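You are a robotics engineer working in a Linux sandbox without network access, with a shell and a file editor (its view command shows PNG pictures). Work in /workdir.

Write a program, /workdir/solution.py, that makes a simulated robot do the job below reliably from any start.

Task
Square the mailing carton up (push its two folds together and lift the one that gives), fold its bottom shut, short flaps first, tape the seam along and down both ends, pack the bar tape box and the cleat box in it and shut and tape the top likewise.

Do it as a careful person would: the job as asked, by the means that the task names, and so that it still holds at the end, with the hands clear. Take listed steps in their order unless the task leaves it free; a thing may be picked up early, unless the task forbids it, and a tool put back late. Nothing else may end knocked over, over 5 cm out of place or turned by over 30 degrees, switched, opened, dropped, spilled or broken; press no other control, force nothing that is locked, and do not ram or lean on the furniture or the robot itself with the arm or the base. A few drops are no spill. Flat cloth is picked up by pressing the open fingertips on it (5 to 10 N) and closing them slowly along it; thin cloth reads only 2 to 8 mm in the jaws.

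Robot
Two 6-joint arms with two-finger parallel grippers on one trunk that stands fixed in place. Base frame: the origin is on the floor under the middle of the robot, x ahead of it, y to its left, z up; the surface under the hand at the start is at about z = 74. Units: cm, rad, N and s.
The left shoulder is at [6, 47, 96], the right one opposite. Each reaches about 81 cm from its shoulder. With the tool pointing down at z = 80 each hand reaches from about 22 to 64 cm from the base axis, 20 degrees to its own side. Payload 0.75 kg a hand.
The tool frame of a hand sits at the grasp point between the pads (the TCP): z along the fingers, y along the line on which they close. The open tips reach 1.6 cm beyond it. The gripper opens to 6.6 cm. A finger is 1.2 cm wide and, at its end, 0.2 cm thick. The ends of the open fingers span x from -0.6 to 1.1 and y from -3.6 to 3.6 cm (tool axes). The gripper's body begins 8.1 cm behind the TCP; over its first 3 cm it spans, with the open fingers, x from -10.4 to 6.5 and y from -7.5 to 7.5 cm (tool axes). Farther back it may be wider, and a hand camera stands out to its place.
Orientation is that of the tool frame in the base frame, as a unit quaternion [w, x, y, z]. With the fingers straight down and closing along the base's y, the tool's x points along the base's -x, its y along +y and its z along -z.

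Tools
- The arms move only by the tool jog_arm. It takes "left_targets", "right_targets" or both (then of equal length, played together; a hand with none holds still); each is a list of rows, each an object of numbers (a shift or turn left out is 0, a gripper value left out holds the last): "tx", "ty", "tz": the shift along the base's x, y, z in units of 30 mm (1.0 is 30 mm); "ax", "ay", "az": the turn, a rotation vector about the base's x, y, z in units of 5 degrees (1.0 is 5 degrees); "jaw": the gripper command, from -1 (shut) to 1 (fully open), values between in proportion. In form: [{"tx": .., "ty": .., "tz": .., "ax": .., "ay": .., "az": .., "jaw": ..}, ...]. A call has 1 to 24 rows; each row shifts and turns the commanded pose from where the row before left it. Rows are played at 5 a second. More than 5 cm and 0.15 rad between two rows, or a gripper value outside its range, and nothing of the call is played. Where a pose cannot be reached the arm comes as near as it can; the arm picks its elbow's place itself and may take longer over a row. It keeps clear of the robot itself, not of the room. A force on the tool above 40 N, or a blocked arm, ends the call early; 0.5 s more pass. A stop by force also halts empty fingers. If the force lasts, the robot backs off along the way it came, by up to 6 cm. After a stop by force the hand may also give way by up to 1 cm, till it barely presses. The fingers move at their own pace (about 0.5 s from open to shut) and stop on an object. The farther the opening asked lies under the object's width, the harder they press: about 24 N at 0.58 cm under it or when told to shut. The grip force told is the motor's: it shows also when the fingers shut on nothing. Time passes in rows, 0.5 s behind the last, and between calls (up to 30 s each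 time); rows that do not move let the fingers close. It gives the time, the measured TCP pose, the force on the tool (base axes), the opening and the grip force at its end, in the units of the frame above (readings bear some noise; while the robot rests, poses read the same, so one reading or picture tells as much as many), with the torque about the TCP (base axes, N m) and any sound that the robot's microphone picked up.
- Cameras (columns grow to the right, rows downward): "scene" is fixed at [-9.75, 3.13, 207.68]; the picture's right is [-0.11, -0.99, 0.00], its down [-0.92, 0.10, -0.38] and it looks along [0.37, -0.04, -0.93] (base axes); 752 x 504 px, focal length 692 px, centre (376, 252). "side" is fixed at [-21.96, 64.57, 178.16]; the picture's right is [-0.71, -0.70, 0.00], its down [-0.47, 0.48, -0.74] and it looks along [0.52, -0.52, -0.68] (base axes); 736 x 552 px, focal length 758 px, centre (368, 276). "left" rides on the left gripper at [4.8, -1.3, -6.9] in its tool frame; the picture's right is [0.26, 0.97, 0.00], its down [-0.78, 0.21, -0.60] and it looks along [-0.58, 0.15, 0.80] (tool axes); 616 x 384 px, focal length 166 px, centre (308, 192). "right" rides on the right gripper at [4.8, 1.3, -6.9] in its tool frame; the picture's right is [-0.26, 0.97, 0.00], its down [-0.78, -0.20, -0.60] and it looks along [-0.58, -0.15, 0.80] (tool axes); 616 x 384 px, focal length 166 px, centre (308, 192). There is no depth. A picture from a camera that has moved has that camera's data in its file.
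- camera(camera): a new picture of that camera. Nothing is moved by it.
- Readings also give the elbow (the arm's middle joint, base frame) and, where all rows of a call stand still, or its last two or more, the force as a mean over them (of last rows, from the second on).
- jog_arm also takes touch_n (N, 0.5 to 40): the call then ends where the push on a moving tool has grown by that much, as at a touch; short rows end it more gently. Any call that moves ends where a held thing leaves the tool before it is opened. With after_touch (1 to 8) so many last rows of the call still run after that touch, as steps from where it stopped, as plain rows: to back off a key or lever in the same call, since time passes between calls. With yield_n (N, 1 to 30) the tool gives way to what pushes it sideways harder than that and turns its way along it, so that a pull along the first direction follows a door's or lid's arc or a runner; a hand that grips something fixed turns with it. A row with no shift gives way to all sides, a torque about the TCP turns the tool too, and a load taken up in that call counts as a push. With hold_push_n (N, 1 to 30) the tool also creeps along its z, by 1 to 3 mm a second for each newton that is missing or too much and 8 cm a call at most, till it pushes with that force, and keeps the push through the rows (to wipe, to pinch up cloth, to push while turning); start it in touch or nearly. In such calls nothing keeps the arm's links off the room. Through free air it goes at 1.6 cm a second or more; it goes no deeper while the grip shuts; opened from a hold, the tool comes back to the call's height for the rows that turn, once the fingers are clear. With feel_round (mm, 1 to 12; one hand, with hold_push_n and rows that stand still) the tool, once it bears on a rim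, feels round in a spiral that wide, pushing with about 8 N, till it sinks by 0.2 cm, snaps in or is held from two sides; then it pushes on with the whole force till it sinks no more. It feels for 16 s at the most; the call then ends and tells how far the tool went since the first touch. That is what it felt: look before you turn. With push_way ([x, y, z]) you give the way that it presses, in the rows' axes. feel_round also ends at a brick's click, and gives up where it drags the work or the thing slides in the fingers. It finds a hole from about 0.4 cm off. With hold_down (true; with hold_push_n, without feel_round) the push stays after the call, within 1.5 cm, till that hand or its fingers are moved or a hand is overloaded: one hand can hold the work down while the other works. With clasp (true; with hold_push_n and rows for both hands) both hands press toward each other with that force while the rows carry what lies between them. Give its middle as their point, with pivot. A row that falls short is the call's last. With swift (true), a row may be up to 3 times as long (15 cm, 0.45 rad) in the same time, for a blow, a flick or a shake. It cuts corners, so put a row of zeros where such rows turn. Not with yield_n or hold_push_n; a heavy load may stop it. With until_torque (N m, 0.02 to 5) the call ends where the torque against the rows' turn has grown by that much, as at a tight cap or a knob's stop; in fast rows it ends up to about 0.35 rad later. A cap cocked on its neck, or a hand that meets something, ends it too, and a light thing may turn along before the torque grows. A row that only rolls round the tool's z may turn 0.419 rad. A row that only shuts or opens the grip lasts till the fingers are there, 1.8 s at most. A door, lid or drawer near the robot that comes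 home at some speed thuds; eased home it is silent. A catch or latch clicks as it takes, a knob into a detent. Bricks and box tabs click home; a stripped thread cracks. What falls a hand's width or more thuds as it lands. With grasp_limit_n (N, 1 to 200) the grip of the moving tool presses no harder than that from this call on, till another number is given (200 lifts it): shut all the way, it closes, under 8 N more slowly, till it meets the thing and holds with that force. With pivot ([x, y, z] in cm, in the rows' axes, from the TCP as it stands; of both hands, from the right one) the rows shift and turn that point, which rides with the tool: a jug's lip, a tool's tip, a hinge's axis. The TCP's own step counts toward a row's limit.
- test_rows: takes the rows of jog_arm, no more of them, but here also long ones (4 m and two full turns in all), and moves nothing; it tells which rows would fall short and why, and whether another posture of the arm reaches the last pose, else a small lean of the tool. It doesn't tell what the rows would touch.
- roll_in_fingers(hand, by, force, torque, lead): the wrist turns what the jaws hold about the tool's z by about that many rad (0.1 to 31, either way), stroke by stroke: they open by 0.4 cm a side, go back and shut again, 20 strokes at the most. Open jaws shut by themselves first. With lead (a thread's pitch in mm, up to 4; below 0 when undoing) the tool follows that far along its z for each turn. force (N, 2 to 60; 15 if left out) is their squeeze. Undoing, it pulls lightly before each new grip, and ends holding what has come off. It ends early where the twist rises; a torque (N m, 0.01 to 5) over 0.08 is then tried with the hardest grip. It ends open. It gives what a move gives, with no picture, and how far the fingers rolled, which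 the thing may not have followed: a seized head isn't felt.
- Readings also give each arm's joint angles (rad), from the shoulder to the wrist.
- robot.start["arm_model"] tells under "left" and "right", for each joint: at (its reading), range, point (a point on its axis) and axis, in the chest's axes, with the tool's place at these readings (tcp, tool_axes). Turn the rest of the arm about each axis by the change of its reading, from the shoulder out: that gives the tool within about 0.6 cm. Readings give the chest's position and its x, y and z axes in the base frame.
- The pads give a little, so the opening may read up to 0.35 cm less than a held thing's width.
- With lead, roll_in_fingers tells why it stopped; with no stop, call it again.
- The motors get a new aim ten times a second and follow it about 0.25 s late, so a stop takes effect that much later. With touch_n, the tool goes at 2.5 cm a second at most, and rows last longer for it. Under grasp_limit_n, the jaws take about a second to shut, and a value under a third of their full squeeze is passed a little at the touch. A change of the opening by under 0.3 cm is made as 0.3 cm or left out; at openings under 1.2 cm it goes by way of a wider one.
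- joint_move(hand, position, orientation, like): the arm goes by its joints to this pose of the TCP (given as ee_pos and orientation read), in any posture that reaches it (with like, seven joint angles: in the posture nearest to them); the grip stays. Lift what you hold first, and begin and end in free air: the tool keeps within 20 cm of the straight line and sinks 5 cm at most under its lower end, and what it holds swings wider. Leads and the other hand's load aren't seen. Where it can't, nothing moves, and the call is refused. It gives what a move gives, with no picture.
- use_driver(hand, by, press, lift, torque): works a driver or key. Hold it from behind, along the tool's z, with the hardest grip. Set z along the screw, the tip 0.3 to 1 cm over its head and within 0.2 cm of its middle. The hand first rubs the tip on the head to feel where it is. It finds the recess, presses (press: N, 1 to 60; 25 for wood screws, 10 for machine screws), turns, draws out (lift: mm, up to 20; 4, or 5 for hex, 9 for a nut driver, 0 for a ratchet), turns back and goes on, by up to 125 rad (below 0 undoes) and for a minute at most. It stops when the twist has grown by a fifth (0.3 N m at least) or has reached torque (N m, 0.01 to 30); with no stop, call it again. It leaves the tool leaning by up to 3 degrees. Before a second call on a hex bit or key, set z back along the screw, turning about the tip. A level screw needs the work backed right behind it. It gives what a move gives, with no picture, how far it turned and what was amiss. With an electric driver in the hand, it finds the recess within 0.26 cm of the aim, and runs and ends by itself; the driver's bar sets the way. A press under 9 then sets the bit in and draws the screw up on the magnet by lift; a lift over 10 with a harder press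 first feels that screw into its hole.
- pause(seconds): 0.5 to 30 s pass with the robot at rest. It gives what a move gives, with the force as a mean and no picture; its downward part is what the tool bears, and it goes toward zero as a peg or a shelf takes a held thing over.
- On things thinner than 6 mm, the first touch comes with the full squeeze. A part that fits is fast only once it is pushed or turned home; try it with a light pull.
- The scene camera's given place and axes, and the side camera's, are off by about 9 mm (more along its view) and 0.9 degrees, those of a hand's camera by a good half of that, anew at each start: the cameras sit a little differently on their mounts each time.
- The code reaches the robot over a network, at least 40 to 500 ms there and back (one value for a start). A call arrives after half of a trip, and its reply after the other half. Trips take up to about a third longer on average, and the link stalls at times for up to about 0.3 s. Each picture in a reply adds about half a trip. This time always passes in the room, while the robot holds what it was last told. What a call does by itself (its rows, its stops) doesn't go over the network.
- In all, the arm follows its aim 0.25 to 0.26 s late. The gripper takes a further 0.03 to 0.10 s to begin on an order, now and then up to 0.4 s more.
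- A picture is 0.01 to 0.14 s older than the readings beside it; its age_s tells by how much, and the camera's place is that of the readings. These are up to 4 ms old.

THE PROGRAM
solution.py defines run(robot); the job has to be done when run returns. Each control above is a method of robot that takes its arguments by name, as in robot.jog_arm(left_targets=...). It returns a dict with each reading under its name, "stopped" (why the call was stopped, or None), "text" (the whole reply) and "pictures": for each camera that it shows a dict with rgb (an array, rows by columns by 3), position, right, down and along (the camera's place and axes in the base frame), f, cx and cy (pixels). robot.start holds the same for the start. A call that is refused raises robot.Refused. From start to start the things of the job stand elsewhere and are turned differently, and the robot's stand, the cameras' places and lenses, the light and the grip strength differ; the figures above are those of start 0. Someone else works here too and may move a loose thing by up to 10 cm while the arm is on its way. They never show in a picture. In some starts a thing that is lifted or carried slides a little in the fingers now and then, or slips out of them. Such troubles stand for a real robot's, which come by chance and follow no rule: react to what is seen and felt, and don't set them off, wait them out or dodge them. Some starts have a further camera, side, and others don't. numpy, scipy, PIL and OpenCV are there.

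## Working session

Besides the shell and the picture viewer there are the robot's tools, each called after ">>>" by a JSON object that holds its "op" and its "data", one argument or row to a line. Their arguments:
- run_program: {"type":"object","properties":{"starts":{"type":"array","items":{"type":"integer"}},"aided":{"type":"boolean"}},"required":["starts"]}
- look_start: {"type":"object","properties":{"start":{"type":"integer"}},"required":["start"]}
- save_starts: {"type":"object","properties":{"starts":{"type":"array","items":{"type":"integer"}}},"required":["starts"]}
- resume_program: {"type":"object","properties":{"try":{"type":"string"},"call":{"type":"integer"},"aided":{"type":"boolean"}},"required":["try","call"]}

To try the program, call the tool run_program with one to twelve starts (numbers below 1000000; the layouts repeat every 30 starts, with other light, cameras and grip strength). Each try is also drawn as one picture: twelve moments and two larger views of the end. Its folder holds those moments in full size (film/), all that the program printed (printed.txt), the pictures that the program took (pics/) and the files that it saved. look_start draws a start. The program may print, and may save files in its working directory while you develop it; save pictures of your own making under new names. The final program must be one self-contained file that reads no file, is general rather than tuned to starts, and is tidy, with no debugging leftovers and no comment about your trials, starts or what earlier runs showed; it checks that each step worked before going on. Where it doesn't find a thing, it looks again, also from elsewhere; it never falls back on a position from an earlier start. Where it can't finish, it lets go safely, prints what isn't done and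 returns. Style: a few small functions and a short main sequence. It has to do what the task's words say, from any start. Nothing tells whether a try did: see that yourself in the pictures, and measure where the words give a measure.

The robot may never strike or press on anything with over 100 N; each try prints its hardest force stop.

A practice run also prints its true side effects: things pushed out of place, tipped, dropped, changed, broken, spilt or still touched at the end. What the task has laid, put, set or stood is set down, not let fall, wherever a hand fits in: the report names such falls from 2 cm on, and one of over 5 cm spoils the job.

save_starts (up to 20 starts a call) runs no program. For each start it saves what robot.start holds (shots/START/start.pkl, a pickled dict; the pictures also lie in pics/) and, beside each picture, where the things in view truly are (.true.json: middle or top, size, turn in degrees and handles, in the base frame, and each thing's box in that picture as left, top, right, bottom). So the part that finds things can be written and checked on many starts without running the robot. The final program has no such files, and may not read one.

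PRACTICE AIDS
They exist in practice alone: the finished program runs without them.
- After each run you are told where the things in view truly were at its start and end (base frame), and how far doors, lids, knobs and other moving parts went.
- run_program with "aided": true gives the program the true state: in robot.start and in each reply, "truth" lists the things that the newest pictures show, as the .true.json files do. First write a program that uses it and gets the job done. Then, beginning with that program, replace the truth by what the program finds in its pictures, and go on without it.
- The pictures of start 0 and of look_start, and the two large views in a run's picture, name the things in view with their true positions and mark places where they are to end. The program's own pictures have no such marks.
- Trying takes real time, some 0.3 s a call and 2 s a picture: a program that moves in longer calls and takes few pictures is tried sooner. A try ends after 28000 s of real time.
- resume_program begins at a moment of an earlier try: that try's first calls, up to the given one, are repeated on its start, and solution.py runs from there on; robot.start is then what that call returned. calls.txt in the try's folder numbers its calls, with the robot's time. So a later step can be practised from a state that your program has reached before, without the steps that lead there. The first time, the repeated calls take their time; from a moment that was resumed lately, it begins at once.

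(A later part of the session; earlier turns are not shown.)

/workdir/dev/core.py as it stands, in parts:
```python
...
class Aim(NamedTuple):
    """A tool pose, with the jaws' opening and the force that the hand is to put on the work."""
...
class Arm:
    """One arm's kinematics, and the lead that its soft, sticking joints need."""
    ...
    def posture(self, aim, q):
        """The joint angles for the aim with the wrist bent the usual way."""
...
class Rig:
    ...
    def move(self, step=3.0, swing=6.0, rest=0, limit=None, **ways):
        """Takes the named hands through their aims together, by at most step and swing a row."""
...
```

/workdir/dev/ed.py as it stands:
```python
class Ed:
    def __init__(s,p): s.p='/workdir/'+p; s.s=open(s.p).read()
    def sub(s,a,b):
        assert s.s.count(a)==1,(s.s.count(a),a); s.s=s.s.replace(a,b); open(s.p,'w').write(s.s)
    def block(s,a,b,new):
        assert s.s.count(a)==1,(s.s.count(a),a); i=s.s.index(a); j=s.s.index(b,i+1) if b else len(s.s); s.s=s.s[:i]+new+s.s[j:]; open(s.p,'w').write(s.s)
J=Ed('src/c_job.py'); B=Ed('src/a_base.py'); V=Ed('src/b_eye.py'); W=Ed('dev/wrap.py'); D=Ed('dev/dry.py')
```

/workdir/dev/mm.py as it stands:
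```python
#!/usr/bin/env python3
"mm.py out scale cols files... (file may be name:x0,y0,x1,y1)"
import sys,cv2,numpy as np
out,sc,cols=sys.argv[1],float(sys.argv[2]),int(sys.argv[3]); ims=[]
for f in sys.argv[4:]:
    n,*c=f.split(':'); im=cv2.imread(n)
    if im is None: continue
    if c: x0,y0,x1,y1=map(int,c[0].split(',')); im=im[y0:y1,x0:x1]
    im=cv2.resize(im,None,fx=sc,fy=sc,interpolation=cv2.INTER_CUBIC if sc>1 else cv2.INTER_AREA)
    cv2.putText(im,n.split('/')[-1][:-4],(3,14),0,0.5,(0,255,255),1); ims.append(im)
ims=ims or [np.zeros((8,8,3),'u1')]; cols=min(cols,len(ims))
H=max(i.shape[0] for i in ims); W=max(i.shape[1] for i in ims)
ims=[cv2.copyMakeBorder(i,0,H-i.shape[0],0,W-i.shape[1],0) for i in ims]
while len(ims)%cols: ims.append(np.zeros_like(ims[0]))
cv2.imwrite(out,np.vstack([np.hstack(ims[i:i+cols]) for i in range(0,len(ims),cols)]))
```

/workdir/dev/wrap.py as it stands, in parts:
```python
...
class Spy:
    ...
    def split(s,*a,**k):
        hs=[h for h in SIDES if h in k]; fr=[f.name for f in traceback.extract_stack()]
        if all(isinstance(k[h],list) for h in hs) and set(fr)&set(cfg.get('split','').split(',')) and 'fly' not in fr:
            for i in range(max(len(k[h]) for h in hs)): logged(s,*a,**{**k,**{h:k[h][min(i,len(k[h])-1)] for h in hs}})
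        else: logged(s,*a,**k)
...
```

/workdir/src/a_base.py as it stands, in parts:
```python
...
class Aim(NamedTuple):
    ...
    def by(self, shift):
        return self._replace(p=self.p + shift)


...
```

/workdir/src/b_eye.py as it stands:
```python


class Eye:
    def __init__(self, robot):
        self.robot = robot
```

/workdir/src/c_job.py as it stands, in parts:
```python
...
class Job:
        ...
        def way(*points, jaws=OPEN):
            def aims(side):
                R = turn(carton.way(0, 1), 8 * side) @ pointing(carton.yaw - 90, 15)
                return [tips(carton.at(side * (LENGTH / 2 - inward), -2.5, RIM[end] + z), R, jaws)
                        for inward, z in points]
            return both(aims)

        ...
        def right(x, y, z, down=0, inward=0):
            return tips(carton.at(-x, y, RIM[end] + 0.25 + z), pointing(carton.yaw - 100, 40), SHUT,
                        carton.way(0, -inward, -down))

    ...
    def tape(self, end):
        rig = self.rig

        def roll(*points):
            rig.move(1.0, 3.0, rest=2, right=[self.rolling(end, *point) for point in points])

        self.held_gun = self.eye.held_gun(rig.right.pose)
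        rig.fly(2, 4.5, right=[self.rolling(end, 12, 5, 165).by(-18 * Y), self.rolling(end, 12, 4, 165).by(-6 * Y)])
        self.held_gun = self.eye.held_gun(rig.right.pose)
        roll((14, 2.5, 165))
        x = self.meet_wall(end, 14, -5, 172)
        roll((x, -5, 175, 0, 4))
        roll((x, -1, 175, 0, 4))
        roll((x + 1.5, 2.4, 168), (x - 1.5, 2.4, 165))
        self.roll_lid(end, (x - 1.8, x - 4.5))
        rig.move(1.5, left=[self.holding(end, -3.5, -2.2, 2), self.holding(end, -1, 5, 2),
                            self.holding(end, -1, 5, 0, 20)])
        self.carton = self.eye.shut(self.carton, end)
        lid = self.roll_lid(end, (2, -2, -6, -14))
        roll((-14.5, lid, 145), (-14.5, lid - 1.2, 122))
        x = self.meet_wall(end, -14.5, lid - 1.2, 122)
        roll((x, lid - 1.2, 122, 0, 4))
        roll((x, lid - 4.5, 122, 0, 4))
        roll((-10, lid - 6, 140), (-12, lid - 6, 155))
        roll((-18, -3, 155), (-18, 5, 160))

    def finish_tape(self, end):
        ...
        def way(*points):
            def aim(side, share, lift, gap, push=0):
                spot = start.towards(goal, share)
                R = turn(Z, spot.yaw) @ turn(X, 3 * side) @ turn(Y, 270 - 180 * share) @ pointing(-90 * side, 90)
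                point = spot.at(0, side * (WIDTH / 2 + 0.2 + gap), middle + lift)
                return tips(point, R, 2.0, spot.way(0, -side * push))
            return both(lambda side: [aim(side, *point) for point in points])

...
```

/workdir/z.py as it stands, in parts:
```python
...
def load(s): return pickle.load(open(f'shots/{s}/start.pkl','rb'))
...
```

View /workdir/m.png

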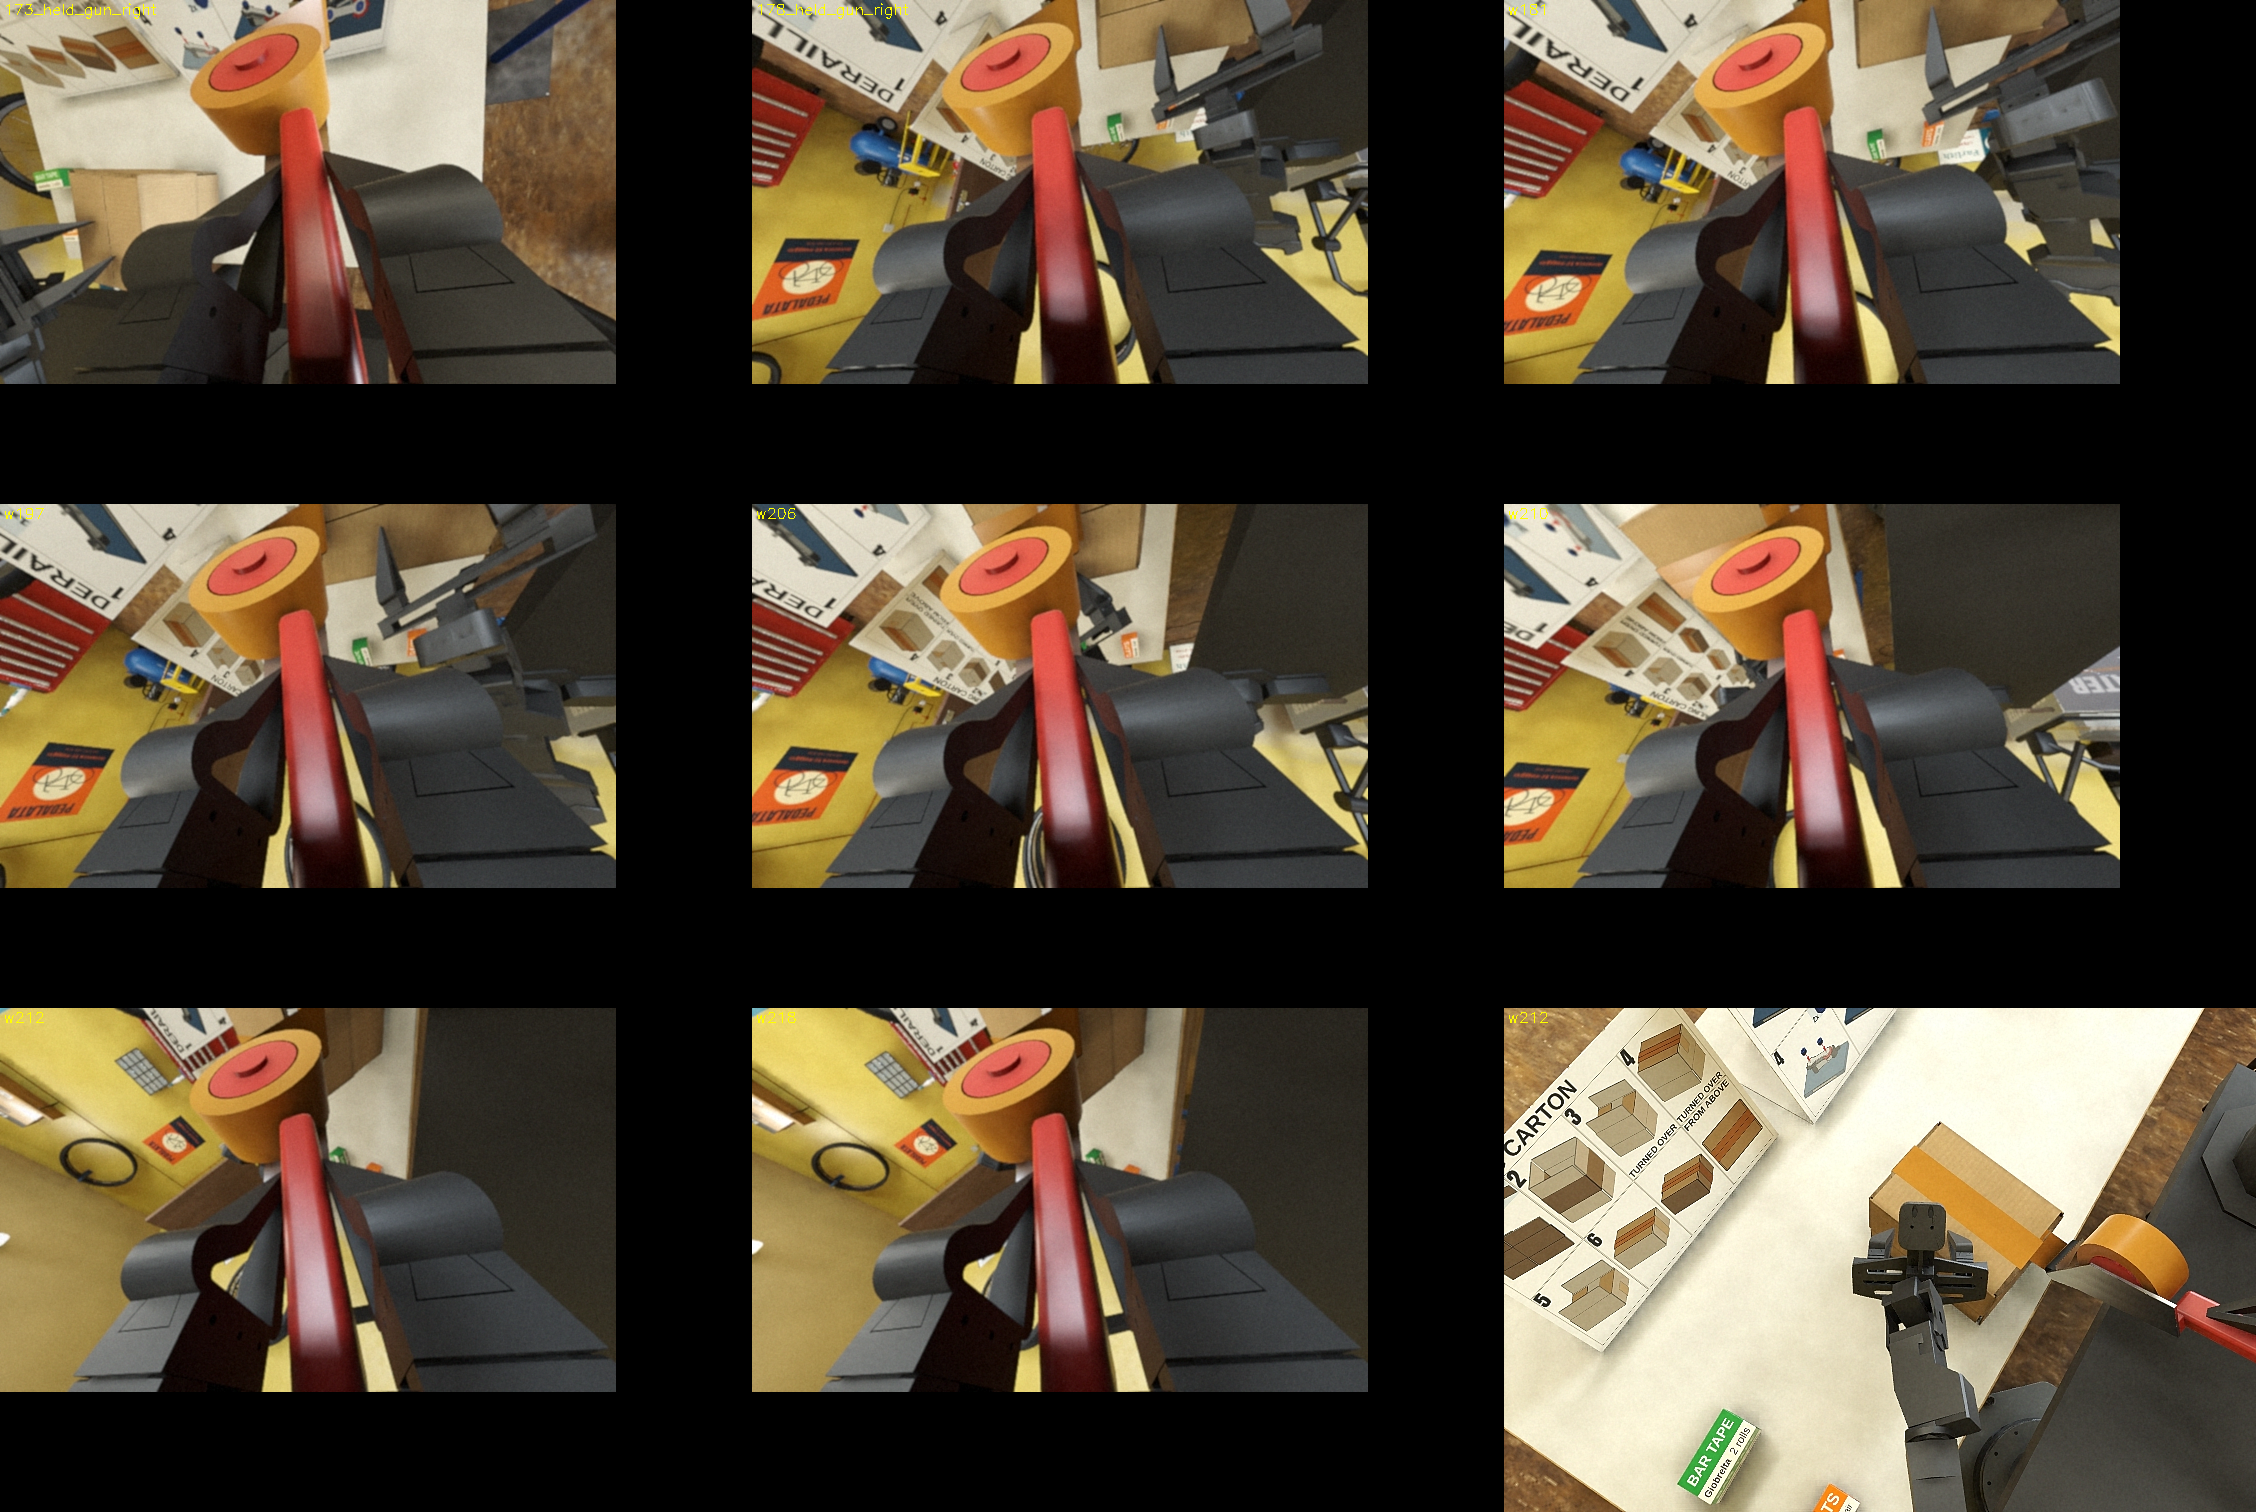

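```bash
cd /workdir && cat > /tmp/a.py <<'E'
import pickle,glob,sys,numpy as np
sys.path.insert(0,'/workdir/dev')
from core import *
np.set_printoptions(precision=2,suppress=True,linewidth=200)
st=pickle.load(open('/workdir/shots/9/start.pkl','rb'))
print(st['pictures']['right'].keys())
def toolcam(st,h):
    p=st['pictures'][h]; w,x,y,z=st[h+'_orientation']; R=Rotation.from_quat([x,y,z,w]).as_matrix()
    return R.T@(np.array(p['position'])-st[h+'_ee_pos']),R.T@np.column_stack([p['right'],p['down'],p['along']])
t,C=toolcam(st,'right')
arm=Arm(st['arm_model']['right'],np.array(st['chest position'])); q=np.array([.5,.3,1.3,0,1.2,0.])
for f in sorted(glob.glob('/workdir/runs/097*/*held_gun_right.pk'))+sorted(glob.glob('/workdir/runs/097*/w*.pk')):
    d=pickle.load(open(f,'rb')); c=d['cam']; R=np.column_stack([c['right'],c['down'],c['along']])@C.T; p=np.array(c['position'])-R@t
    g=d['truth'].get('red tape gun')
    if not g: continue
    try: q=arm.posture(Aim(p,R),q)
    except Exception: pass
    h=R.T@(np.array(g['handles'][0])-p); m=R.T@(np.array(g['centre'])-p); v=(m-h)/np.linalg.norm(m-h)
    print(f.split('/')[-1][:6],'handle',h,'ang %.1f %.1f'%(np.degrees(np.arctan2(v[0],v[2])),np.degrees(np.arcsin(v[1]))),'q',q,g['yaw'],g.get('tilt'))
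print(g)
E
python3 /tmp/a.py
```

```text
dict_keys(['position', 'right', 'down', 'along', 'f', 'cx', 'cy', 'age_s', 'rgb'])
173_he handle [-1.    0.28 -2.44] ang 27.1 -10.0 q [-0.22 -0.1   1.93  0.26  0.85  2.6 ] 10.0 35
178_he handle [-1.22 -0.22 -2.92] ang 20.8 -9.5 q [ 0.33  0.2   1.09  0.38  1.37 -1.15] 30.0 101
w181.p handle [-1.13 -0.13 -2.74] ang 21.4 -8.8 q [ 0.49  0.37  0.87  0.16  1.44 -0.95] 2.0 93
w183.p handle [-1.13 -0.16 -2.79] ang 20.9 -9.1 q [ 0.43  0.45  0.97  0.26  1.36 -1.01] 15.0 94
w185.p handle [-1.16 -0.22 -2.89] ang 20.9 -8.8 q [ 0.45  0.39  1.08  0.26  1.31 -1.01] 15.0 93
w187.p handle [-1.23 -0.17 -2.85] ang 21.3 -8.8 q [ 0.45  0.37  1.11  0.25  1.29 -1.01] 13.0 94
w189.p handle [-1.21 -0.18 -2.8 ] ang 21.0 -9.5 q [ 0.45  0.34  1.15  0.25  1.27 -1.01] 11.0 94
w191.p handle [-1.16  0.05 -2.77] ang 20.6 -12.0 q [ 0.44  0.4   1.04  0.29  1.37 -1.01] 16.0 94
w193.p handle [-1.15  0.08 -2.8 ] ang 20.6 -11.6 q [ 0.44  0.45  0.82  0.28  1.53 -0.96] 15.0 94
w195.p handle [-1.15 -0.07 -2.65] ang 21.1 -9.6 q [ 0.56  0.2   1.13  0.13  1.34 -0.9 ] 1.0 93
w197.p handle [-1.17 -0.02 -2.6 ] ang 21.7 -9.5 q [ 0.6   0.15  1.23  0.08  1.25 -0.87] -3.0 93
w199.p handle [-1.16 -0.04 -2.59] ang 21.5 -8.7 q [ 0.64  0.09  1.31  0.05  1.23 -0.83] -4.0 92
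w201.p handle [-1.17  0.   -2.6 ] ang 22.0 -9.3 q [ 0.65  0.09  1.31  0.05  1.23 -0.82] -4.0 92
w204.p handle [-1.16 -0.02 -2.55] ang 21.7 -8.5 q [ 0.74 -0.    1.42  0.    1.2  -0.72] -4.0 92
w206.p handle [-1.16  0.14 -2.52] ang 22.1 -8.9 q [ 0.83 -0.07  1.49 -0.05  1.2  -0.63] -5.0 92
w208.p handle [-1.18  0.23 -2.56] ang 22.1 -8.3 q [ 0.95 -0.14  1.56 -0.1   1.21 -0.51] -6.0 92
w210.p handle [-1.14  0.38 -2.48] ang 23.0 -7.3 q [ 1.2  -0.21  1.67 -0.22  1.26 -0.24] -16.0 89
w212.p handle [-0.32  0.53 -1.95] ang 26.7 -7.2 q [ 1.97 -0.01  2.02 -1.12  1.48  0.68] -14.0 90
w214.p handle [-0.24  0.5  -1.98] ang 26.1 -7.2 q [ 1.97 -0.01  2.02 -1.12  1.48  0.68] -14.0 90
w216.p handle [-0.3   0.48 -2.03] ang 26.5 -7.2 q [ 1.92 -0.05  2.05 -1.13  1.44  0.67] -14.0 91
w218.p handle [-0.22  0.49 -1.92] ang 26.4 -6.6 q [ 1.9  -0.06  2.07 -1.14  1.42  0.67] -13.0 91
w220.p handle [-0.29  0.33 -1.96] ang 27.0 -5.2 q [ 1.89 -0.07  2.08 -1.14  1.4   0.66] -13.0 91
w222.p handle [-0.31  0.33 -1.94] ang 26.6 -3.5 q [ 1.87 -0.08  2.09 -1.14  1.38  0.66] -12.0 91
w224.p handle [-0.2   0.15 -1.92] ang 26.0 -1.3 q [ 1.86 -0.08  2.09 -1.15  1.38  0.65] -12.0 91
w226.p handle [-0.15  0.14 -1.91] ang 26.2 -1.7 q [ 1.86 -0.02  2.15 -1.17  1.33  0.76] -13.0 90
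w228.p handle [-0.9  -0.05 -2.25] ang 23.6 -1.2 q [ 1.32 -0.28  1.99 -0.48  0.99  0.01] -6.0 92
w230.p handle [-0.89  0.16 -2.3 ] ang 23.0 -1.8 q [ 1.42 -0.25  1.59 -0.38  1.39 -0.06] -7.0 91
{'name': 'red tape gun', 'centre': [21.2, -13.8, 110.2], 'size': [30.7, 12.5, 5.8], 'yaw': -7.0, 'tilt': 91, 'foot_top_z': [93.8, 126.7], 'handles': [[17.3, -13.2, 118.9]]}
```

```bash
cd /workdir && PYTHONPATH=dev python3 - <<'E'
from ed import *
J.sub('''        roll((x, lid - 4.5, 122, 0, 4))
''','''        roll((x, lid - 4.5, 122, 0, 4))
        low = rig.right.aim
        rig.move(0.6, right=[low.by(self.carton.way(0, aside)) for aside in (2.5, -2.5, 0)])
''')
E
dev/prep from=095_start9:tape1 to=over inspect=both
```

```text
resume 095_start9 call 172
```

>>> {"op": "resume_program", "data": {
  "try": "095_start9",
  "call": 172,
  "aided": true
}}

```text
start 9: the program ran to its end; ended at 450 s after 53 calls; force stops 0; side effects: none; picture: runs/098_start9/film.png
truly, at the start (base frame, cm): mailing carton middle [43.7, -9.6, 74.2], turned -48.0 degrees; bar tape box middle [52.0, 12.0, 76.5], turned -90.0 degrees; mailing carton inside top [40.4, -12.6, 81.3], turned -48.0 degrees; cleat box middle [41.8, 11.4, 75.5], turned -82.0 degrees; mailing carton left bottom flap middle [35.6, -13.0, 74.8], turned to 0.0 degrees (shut 90.0, open 0.0); mailing carton front bottom flap middle [37.3, -15.5, 74.2], turned to 0.0 degrees (shut 90.0, open 0.0); mailing carton left wall middle [41.7, -7.4, 74.8], turned to 2.0 degrees (shut 90.0, open 0.0); mailing carton back bottom flap middle [46.7, -25.8, 75.1], turned to 0.0 degrees (shut 90.0, open 0.0); mailing carton back wall middle [53.1, -20.0, 75.1], turned to 178.0 degrees (shut 90.0, open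 0.0); mailing carton left top flap middle [47.8, -1.9, 74.8], turned to 0.0 degrees (shut 90.0, open 0.0); mailing carton front top flap middle [50.1, -3.8, 74.2], turned to 0.0 degrees (shut 90.0, open 0.0); mailing carton back top flap middle [59.5, -14.2, 75.1], turned to 0.0 degrees (shut 90.0, open 0.0); red tape gun middle [46.1, -50.5, 76.9], turned 11.0 degrees
truly, at the end (base frame, cm): mailing carton middle [39.2, -23.0, 86.1], turned -8.0 degrees; bar tape box middle [52.0, 27.0, 76.5], turned -87.0 degrees; mailing carton inside top [40.3, -15.9, 90.6], turned -8.0 degrees; cleat box middle [35.3, 27.1, 75.5], turned -89.0 degrees; mailing carton front bottom flap middle [39.8, -19.4, 91.2], turned to 90.9 degrees (shut 90.0, open 0.0); mailing carton left bottom flap middle [33.7, -14.9, 90.2], turned to 99.8 degrees (shut 90.0, open 0.0); mailing carton left wall middle [30.2, -14.3, 86.1], turned to 89.9 degrees (shut 90.0, open 0.0); mailing carton right bottom flap middle [46.9, -16.8, 90.2], turned to 99.9 degrees (shut 90.0, open 0.0); mailing carton back bottom flap middle [40.8, -12.3, 91.1], turned to 91.0 degrees (shut 90.0, open 0.0); mailing carton front top flap middle [39.2, -22.9, 77.5], turned to 0.8 degrees (shut 90.0, open 0.0); mailing carton right wall middle [50.4, -17.4, 86.1], turned to 89.9 degrees (shut 90.0, open 0.0); red tape gun middle [46.9, -50.8, 76.9], turned 7.0 degrees; mailing carton left top flap middle [30.2, -14.3, 77.9], turned to -1.0 degrees (shut 90.0, open 0.0); mailing carton back wall middle [41.4, -8.8, 86.1], turned to 90.1 degrees (shut 90.0, open 0.0); mailing carton right top flap middle [50.3, -17.4, 77.9], turned to 0.5 degrees (shut 90.0, open 0.0); mailing carton back top flap middle [41.4, -8.9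, 77.5], turned to 1.9 degrees (shut 90.0, open 0.0)
truly, parts that move: mailing carton left bottom flap turns from 90 (shut) to 0 (open) degrees: 0 at the start, 0 to 100.4 on the way, 99.8 at the end; mailing carton front bottom flap turns from 90 (shut) to 0 (open) degrees: 0 at the start, 0 to 91.1 on the way, 90.9 at the end; mailing carton left wall turns from 90 (shut) to 0 (open) degrees: 2 at the start, 2 to 89.9 on the way, 89.9 at the end; mailing carton back bottom flap turns from 90 (shut) to 0 (open) degrees: 0 at the start, 0 to 91.1 on the way, 91 at the end; mailing carton back wall turns from 90 (shut) to 0 (open) degrees: 178 at the start, 90.1 to 178 on the way, 90.1 at the end; mailing carton left top flap turns from 90 (shut) to 0 (open) degrees: 0 at the start, -1 to 0 on the way, -1 at the end; mailing carton front top flap turns from 90 (shut) to 0 (open) degrees: 0 at the start, 0 to 4.6 on the way, 0.8 at the end; mailing carton back top flap turns from 90 (shut) to 0 (open) degrees: 0 at the start, 0 to 5.3 on the way, 1.9 at the end
```

```bash
cd /workdir && dev/sum; cd $(dev/last); python3 ../../dev/mm.py /workdir/m.png 0.8 2 i_*near.png i_*far.png
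```

```text
--- /workdir/runs/098_start9
== tape1 172|   held: roller [ 9.56  3.85 18.48] beta 27 play 0|   held: roller [ 7.18  3.62 18.93] beta 21 play 1|191 shut (40.3,-15.5,171) wall 89.9  z:12.1,12.1,12.1 b:100,100,91,91 t:-1,1,5,5
== back1 205|213 gun (46.9,-50.8,7) |216 shut (40.3,-15.9,172) wall 89.9  z:12.1,12.1,12.1 b:100,100,91,91 t:-1,0,1,2|end 225 real 232|
```

View /workdir/m.png

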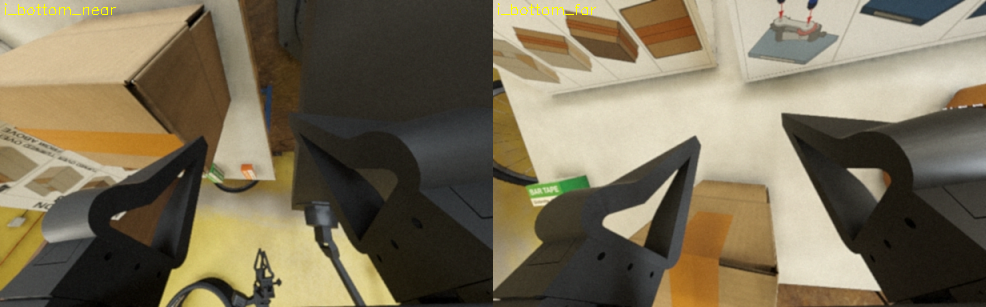

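```bash
cd /workdir && cat src/a_base.py && cat src/b_eye.py
```

```text
"""Squares a flat mailing carton up, tapes its bottom, packs two boxes and tapes its top.

Units are cm, N and degrees, in the robot's base frame. In a carton's own frame x runs
along the seam, y across it and z up from the table.
"""
from contextlib import suppress
from typing import NamedTuple

import cv2
import numpy as np
from scipy.optimize import minimize
from scipy.spatial.transform import Rotation

TABLE = 74.0
LENGTH, WIDTH, DEPTH, BOARD = 20.0, 14.0, 10.1, 0.35
LONG_FLAP, SHORT_FLAP = 7.0, 6.6
RIM = {"bottom": 17.15, "top": 10.35}       # height of the walls' upper edge with that end up
BOXES = {"bar tape box": (11.0, 5.2, 5.0), "cleat box": (9.5, 4.8, 3.0)}
ROLLER = np.array([14.15, -5.05, 0.0])      # in the gun's frame: x to the nose, z across it
HANDLE = np.array([-5.5, -1.73, 0.0])
GUN_WEIGHT = 4.5
GUN_MIDDLE = 2.9                            # height of that frame while the gun lies
OPEN, SHUT, FINGERTIP = 6.6, 0.0, 1.6
SIDES = {"left": 1, "right": -1}
X, Y, Z = np.eye(3)


class Trouble(Exception):
    """A step did not go as it should."""


class Slipped(Trouble):
    """Something left the fingers."""


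def require(condition, complaint):
    if not condition:
        raise Trouble(complaint)


# ---------------------------------------------------------------- geometry

def vec(*numbers):
    return np.array(numbers, float)


def sin(degrees):
    return np.sin(np.radians(degrees))


def cos(degrees):
    return np.cos(np.radians(degrees))


def wrap(angle, period=360):
    return (angle + period / 2) % period - period / 2


def exp(rotation_vector):
    return Rotation.from_rotvec(rotation_vector).as_matrix()


def log(rotation):
    return Rotation.from_matrix(rotation).as_rotvec()


def turn(axis, degrees):
    return exp(axis * np.radians(degrees))


def pointing(heading, tilt, roll=0):
    """Tool axes whose fingers lean from straight down by tilt towards the heading."""
    return turn(Z, heading) @ turn(Y, -tilt) @ np.diag([-1.0, 1.0, -1.0]) @ turn(Z, roll)


class Spot(NamedTuple):
    """Where a thing stands on the table."""
    x: float
    y: float
    yaw: float

    def at(self, x=0.0, y=0.0, z=0.0):
        return vec(self.x, self.y, TABLE) + self.way(x, y, z)

    def way(self, x=0.0, y=0.0, z=0.0):
        return turn(Z, self.yaw) @ vec(x, y, z)

    def moved(self, x=0.0, y=0.0):
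        return Spot(*self.at(x, y)[:2], self.yaw)

    def towards(self, other, share):
        return Spot(*(vec(*self) + share * (vec(*other) - vec(*self))))

    def near(self, other, distance, angle):
        return np.hypot(self.x - other.x, self.y - other.y) < distance and abs(wrap(self.yaw - other.yaw)) < angle


class Aim(NamedTuple):
    """A tool pose, with the jaws' opening and the force that the hand is to put on the work."""
    p: np.ndarray
    R: np.ndarray
    jaws: float = None
    push: np.ndarray = np.zeros(3)

    def by(self, shift):
        return self._replace(p=self.p + shift)


def tips(point, R, jaws=None, push=np.zeros(3), x=0.0, y=0.0):
    """The aim that brings the fingers' end, or a place x, y on it, to the point."""
    return Aim(point - R @ vec(x, y, FINGERTIP), R, jaws, push)


# ---------------------------------------------------------------- moving

class Arm:
    """One arm's kinematics, and the lead that its soft, sticking joints need."""
    JOINTS = [0, 1, 3, 4, 5, 6]
    STIFFNESS = vec(68, 200, 300, 26, 75, 22) * 100      # N cm / rad
    STICTION = vec(4.5, 9.5, 6.5, 3, 1.5, 1.5) / 1000     # rad

    def __init__(self, model, chest):
        self.rest, self.limits, points, axes = (np.array(model[key], float)[self.JOINTS]
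                                                for key in ("at", "range", "point", "axis"))
        self.points = points + chest
        self.axes = axes / np.linalg.norm(axes, axis=1, keepdims=True)
        self.tool = vec(*model["tcp"]) + chest
        self.load = 0.0
        self.tool_axes = Rotation.from_matrix(np.transpose(model["tool_axes"])).as_matrix()

    def forward(self, q):
        """Tool position, tool axes and Jacobian at the joint angles q."""
        R, shift, points, axes = np.eye(3), np.zeros(3), [], []
        for point, axis, joint in zip(self.points, self.axes, exp(self.axes * (q - self.rest)[:, None])):
            points.append(R @ point + shift)
            axes.append(R @ axis)
            shift, R = shift + R @ (point - joint @ point), R @ joint
        p = R @ self.tool + shift
        return p, R @ self.tool_axes, np.vstack([np.cross(axes, p - points).T, np.transpose(axes)])

    def inverse(self, aim, q):
        """Joint angles for the aim, sought from q on, and how far they leave the tool off it."""
        weights = vec(1, 1, 1, 20, 20, 20)
        for _ in range(50):
            p, R, J = self.forward(q)
            error, J = weights * np.r_[aim.p - p, log(aim.R @ R.T)], weights[:, None] * J
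            if np.linalg.norm(error) < 0.02:
                break
            step = np.linalg.solve(J.T @ J + np.eye(6), J.T @ error)
            q = np.clip(q + step * min(1, 0.3 / np.abs(step).max()), *self.limits.T)
        return q, np.linalg.norm(error)

    def posture(self, aim, q):
        """The joint angles for the aim with the wrist bent the usual way."""
        found = []
        for wrist in [q[3:]] + [(twist, 1.2, roll) for twist in (-1, 1) for roll in (-2, 0, 2)]:
            goal, error = self.inverse(aim, np.r_[q[:3], wrist])
            if error < 0.1 and goal[4] > 0:
                if np.abs(goal - q).max() < 0.7:
                    return goal
                found.append(goal)
        require(found, "a place is out of the arm's reach")
        return min(found, key=lambda g: np.abs(g - q).sum())

    def stretch(self, aim):
        """The distance from the shoulder to the wrist at this aim."""
        return np.linalg.norm(aim.p - 20 * aim.R[:, 2] - self.points[1])

    def lead(self, aim, q, slip):
        """How far the command has to be ahead of the tool, as a shift and a rotation vector."""
        J = self.forward(q)[2]
        return J @ (self.STICTION * slip + J[:3].T @ (aim.push + self.load * Z) / self.STIFFNESS)

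    def reset(self):
        """Takes note that the command has been set to the measured pose."""
        self.aim = self.command = self.pose
        self.slip, self.bias = np.zeros(6), np.zeros(6)

    def anchor(self):
        """Makes the measured pose the aim, so that the next move makes up for what it is off."""
        self.aim = self.aim._replace(p=self.pose.p, R=self.pose.R, jaws=None)
        gap = np.r_[self.command.p - self.aim.p, log(self.command.R @ self.aim.R.T)]
        self.bias = gap - self.lead(self.aim, self.q, self.slip)

    def rows(self, aims):
        """One row of jog_arm for each aim, each with the state that it leaves."""
        q, slip, last = self.inverse(self.aim, self.q)[0], self.slip, self.command
        for aim in aims:
            goal, error = self.inverse(aim, q)
            require(error < 1.5, "a way is out of the arm's reach")
            q, slip = goal, np.clip(slip + (goal - q) / 0.002, -1, 1)
            lead = self.lead(aim, q, slip) + self.bias
            command = Aim(aim.p + lead[:3], exp(lead[3:]) @ aim.R)
            numbers = np.r_[(command.p - last.p) / 3, np.degrees(log(command.R @ last.R.T)) / 5]
            row = dict(zip(("tx", "ty", "tz", "ax", "ay", "az"), numbers.tolist()))
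            if aim.jaws is not None:
                row["jaw"] = float(2 * aim.jaws / OPEN - 1)
            last = command
            yield row, (aim, command, slip)


def between(start, goal, share):
    return Aim(start.p + share * (goal.p - start.p), exp(share * log(goal.R @ start.R.T)) @ start.R,
               goal.jaws, start.push + share * (goal.push - start.push))


def rows_needed(start, goal, step, swing):
    shift = np.linalg.norm(goal.p - start.p) / step + np.linalg.norm(goal.push - start.push) / 3
    return int(max(1, shift + 0.99, np.linalg.norm(log(goal.R @ start.R.T)) / np.radians(swing) + 0.99))


def listed(aims):
    return aims if isinstance(aims, list) else [aims]


class Rig:
    """Both arms, moved along straight lines between aims."""

    def __init__(self, robot):
        self.robot = robot
        chest = vec(*robot.start["chest position"])
        self.arms = {hand: Arm(robot.start["arm_model"][hand], chest) for hand in SIDES}
        self.left, self.right = self.arms["left"], self.arms["right"]
        self.read(robot.start)
        for arm in self.arms.values():
            arm.reset()

    def read(self, reply):
        for hand, arm in self.arms.items():
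            w, x, y, z = reply[hand + "_orientation"]
            arm.pose = Aim(vec(*reply[hand + "_ee_pos"]), Rotation.from_quat([x, y, z, w]).as_matrix())
            arm.q = vec(*reply[hand + "_joint angles"])[Arm.JOINTS]
            arm.torque = vec(*reply[hand + "_wrist_torque"])
            arm.opening = reply[hand + "_grip_width"]

    def wait(self, seconds):
        self.read(self.robot.pause(seconds=seconds))

    def move(self, step=3.0, swing=6.0, rest=0, limit=None, **ways):
        """Takes the named hands through their aims together, by at most step and swing a row."""
        ways = {hand: [self.arms[hand].aim] + listed(aims) for hand, aims in ways.items()}
        paths = {hand: [] for hand in ways}
        for i in range(1, max(map(len, ways.values()))):
            legs = {hand: (way + way[-1:] * i)[i - 1:i + 1] for hand, way in ways.items()}
            count = max(rows_needed(*leg, step, swing) for leg in legs.values())
            for hand, leg in legs.items():
                paths[hand] += [between(*leg, (k + 1) / count) for k in range(count)]
        plans = {hand: list(self.arms[hand].rows(path + path[-1:] * rest)) for hand, path in paths.items()}
        options = {} if limit is None else {"grasp_limit_n": limit}
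        while all(plans.values()):
            self.play({hand: plan[:24] for hand, plan in plans.items()}, options)
            plans = {hand: plan[24:] for hand, plan in plans.items()}

    def play(self, plans, options):
        targets = {hand + "_targets": [row for row, _ in plan] for hand, plan in plans.items()}
        try:
            reply = self.robot.jog_arm(**targets, **options)
        except self.robot.Refused as refusal:
            raise Trouble(f"a move was refused: {refusal}")
        self.read(reply)
        for hand, plan in plans.items():
            arm = self.arms[hand]
            arm.aim, arm.command, arm.slip = plan[-1][1]
        if reply["stopped"]:
            for arm in self.arms.values():
                arm.reset()
            raise (Slipped if "left the tool" in reply["stopped"] else Trouble)(reply["stopped"])

    def fly(self, step=3.5, swing=6.5, **ways):
        """A move through free air, in which the wrists turn the way round that their joints allow."""
        paths = {hand: [] for hand in ways}
        for hand, aims in ways.items():
            arm = self.arms[hand]
            last, q = arm.aim, arm.q
            for aim in listed(aims):
                goal = arm.posture(aim, q)
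                for share in (0.25, 0.5, 0.75):
                    point = between(last, aim, share)
                    if np.abs(goal - q).max() > 0.7:
                        point = point._replace(R=arm.forward(q + share * (goal - q))[1])
                    paths[hand].append(point)
                paths[hand].append(aim)
                last, q = aim, goal
        self.move(step, swing, **paths)
        for hand in ways:
            self.arms[hand].anchor()

    def shift(self, hand, by, step=2.0):
        self.move(step, **{hand: self.arms[hand].aim.by(by)._replace(jaws=None, push=np.zeros(3))})

    def touch(self, hand, way, reach):
        """Feels forward in short steps till the tool lags behind its aim, and tells where it then is."""
        arm = self.arms[hand]
        self.shift(hand, 0.4 * way)
        arm.anchor()
        for _ in range(int(reach / 0.3)):
            self.shift(hand, 0.3 * way)
            if (arm.aim.p - arm.pose.p) @ way > 0.45:
                return arm.pose.p
        raise Trouble("the hand finds nothing where it feels")

    def grip(self, hand, jaws, limit=200):
        self.move(rest=4, limit=limit, **{hand: self.arms[hand].aim._replace(jaws=jaws)})
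        return self.arms[hand].opening

    def stand_back(self, hands=tuple(SIDES)):
        """Takes the hands up and aside, out of the scene camera's view of the work."""
        ways = {}
        for hand in hands:
            aim, side = self.arms[hand].aim, SIDES[hand]
            ways[hand] = [Aim(aim.p + vec(0, 3 * side, np.clip(102 - aim.p[2], 0, 14)), aim.R),
                          Aim(vec(30, 40 * side, 103), pointing(-25 * side, 10))]
        self.fly(**ways)


class Eye:
    def __init__(self, robot):
        self.robot = robot
```

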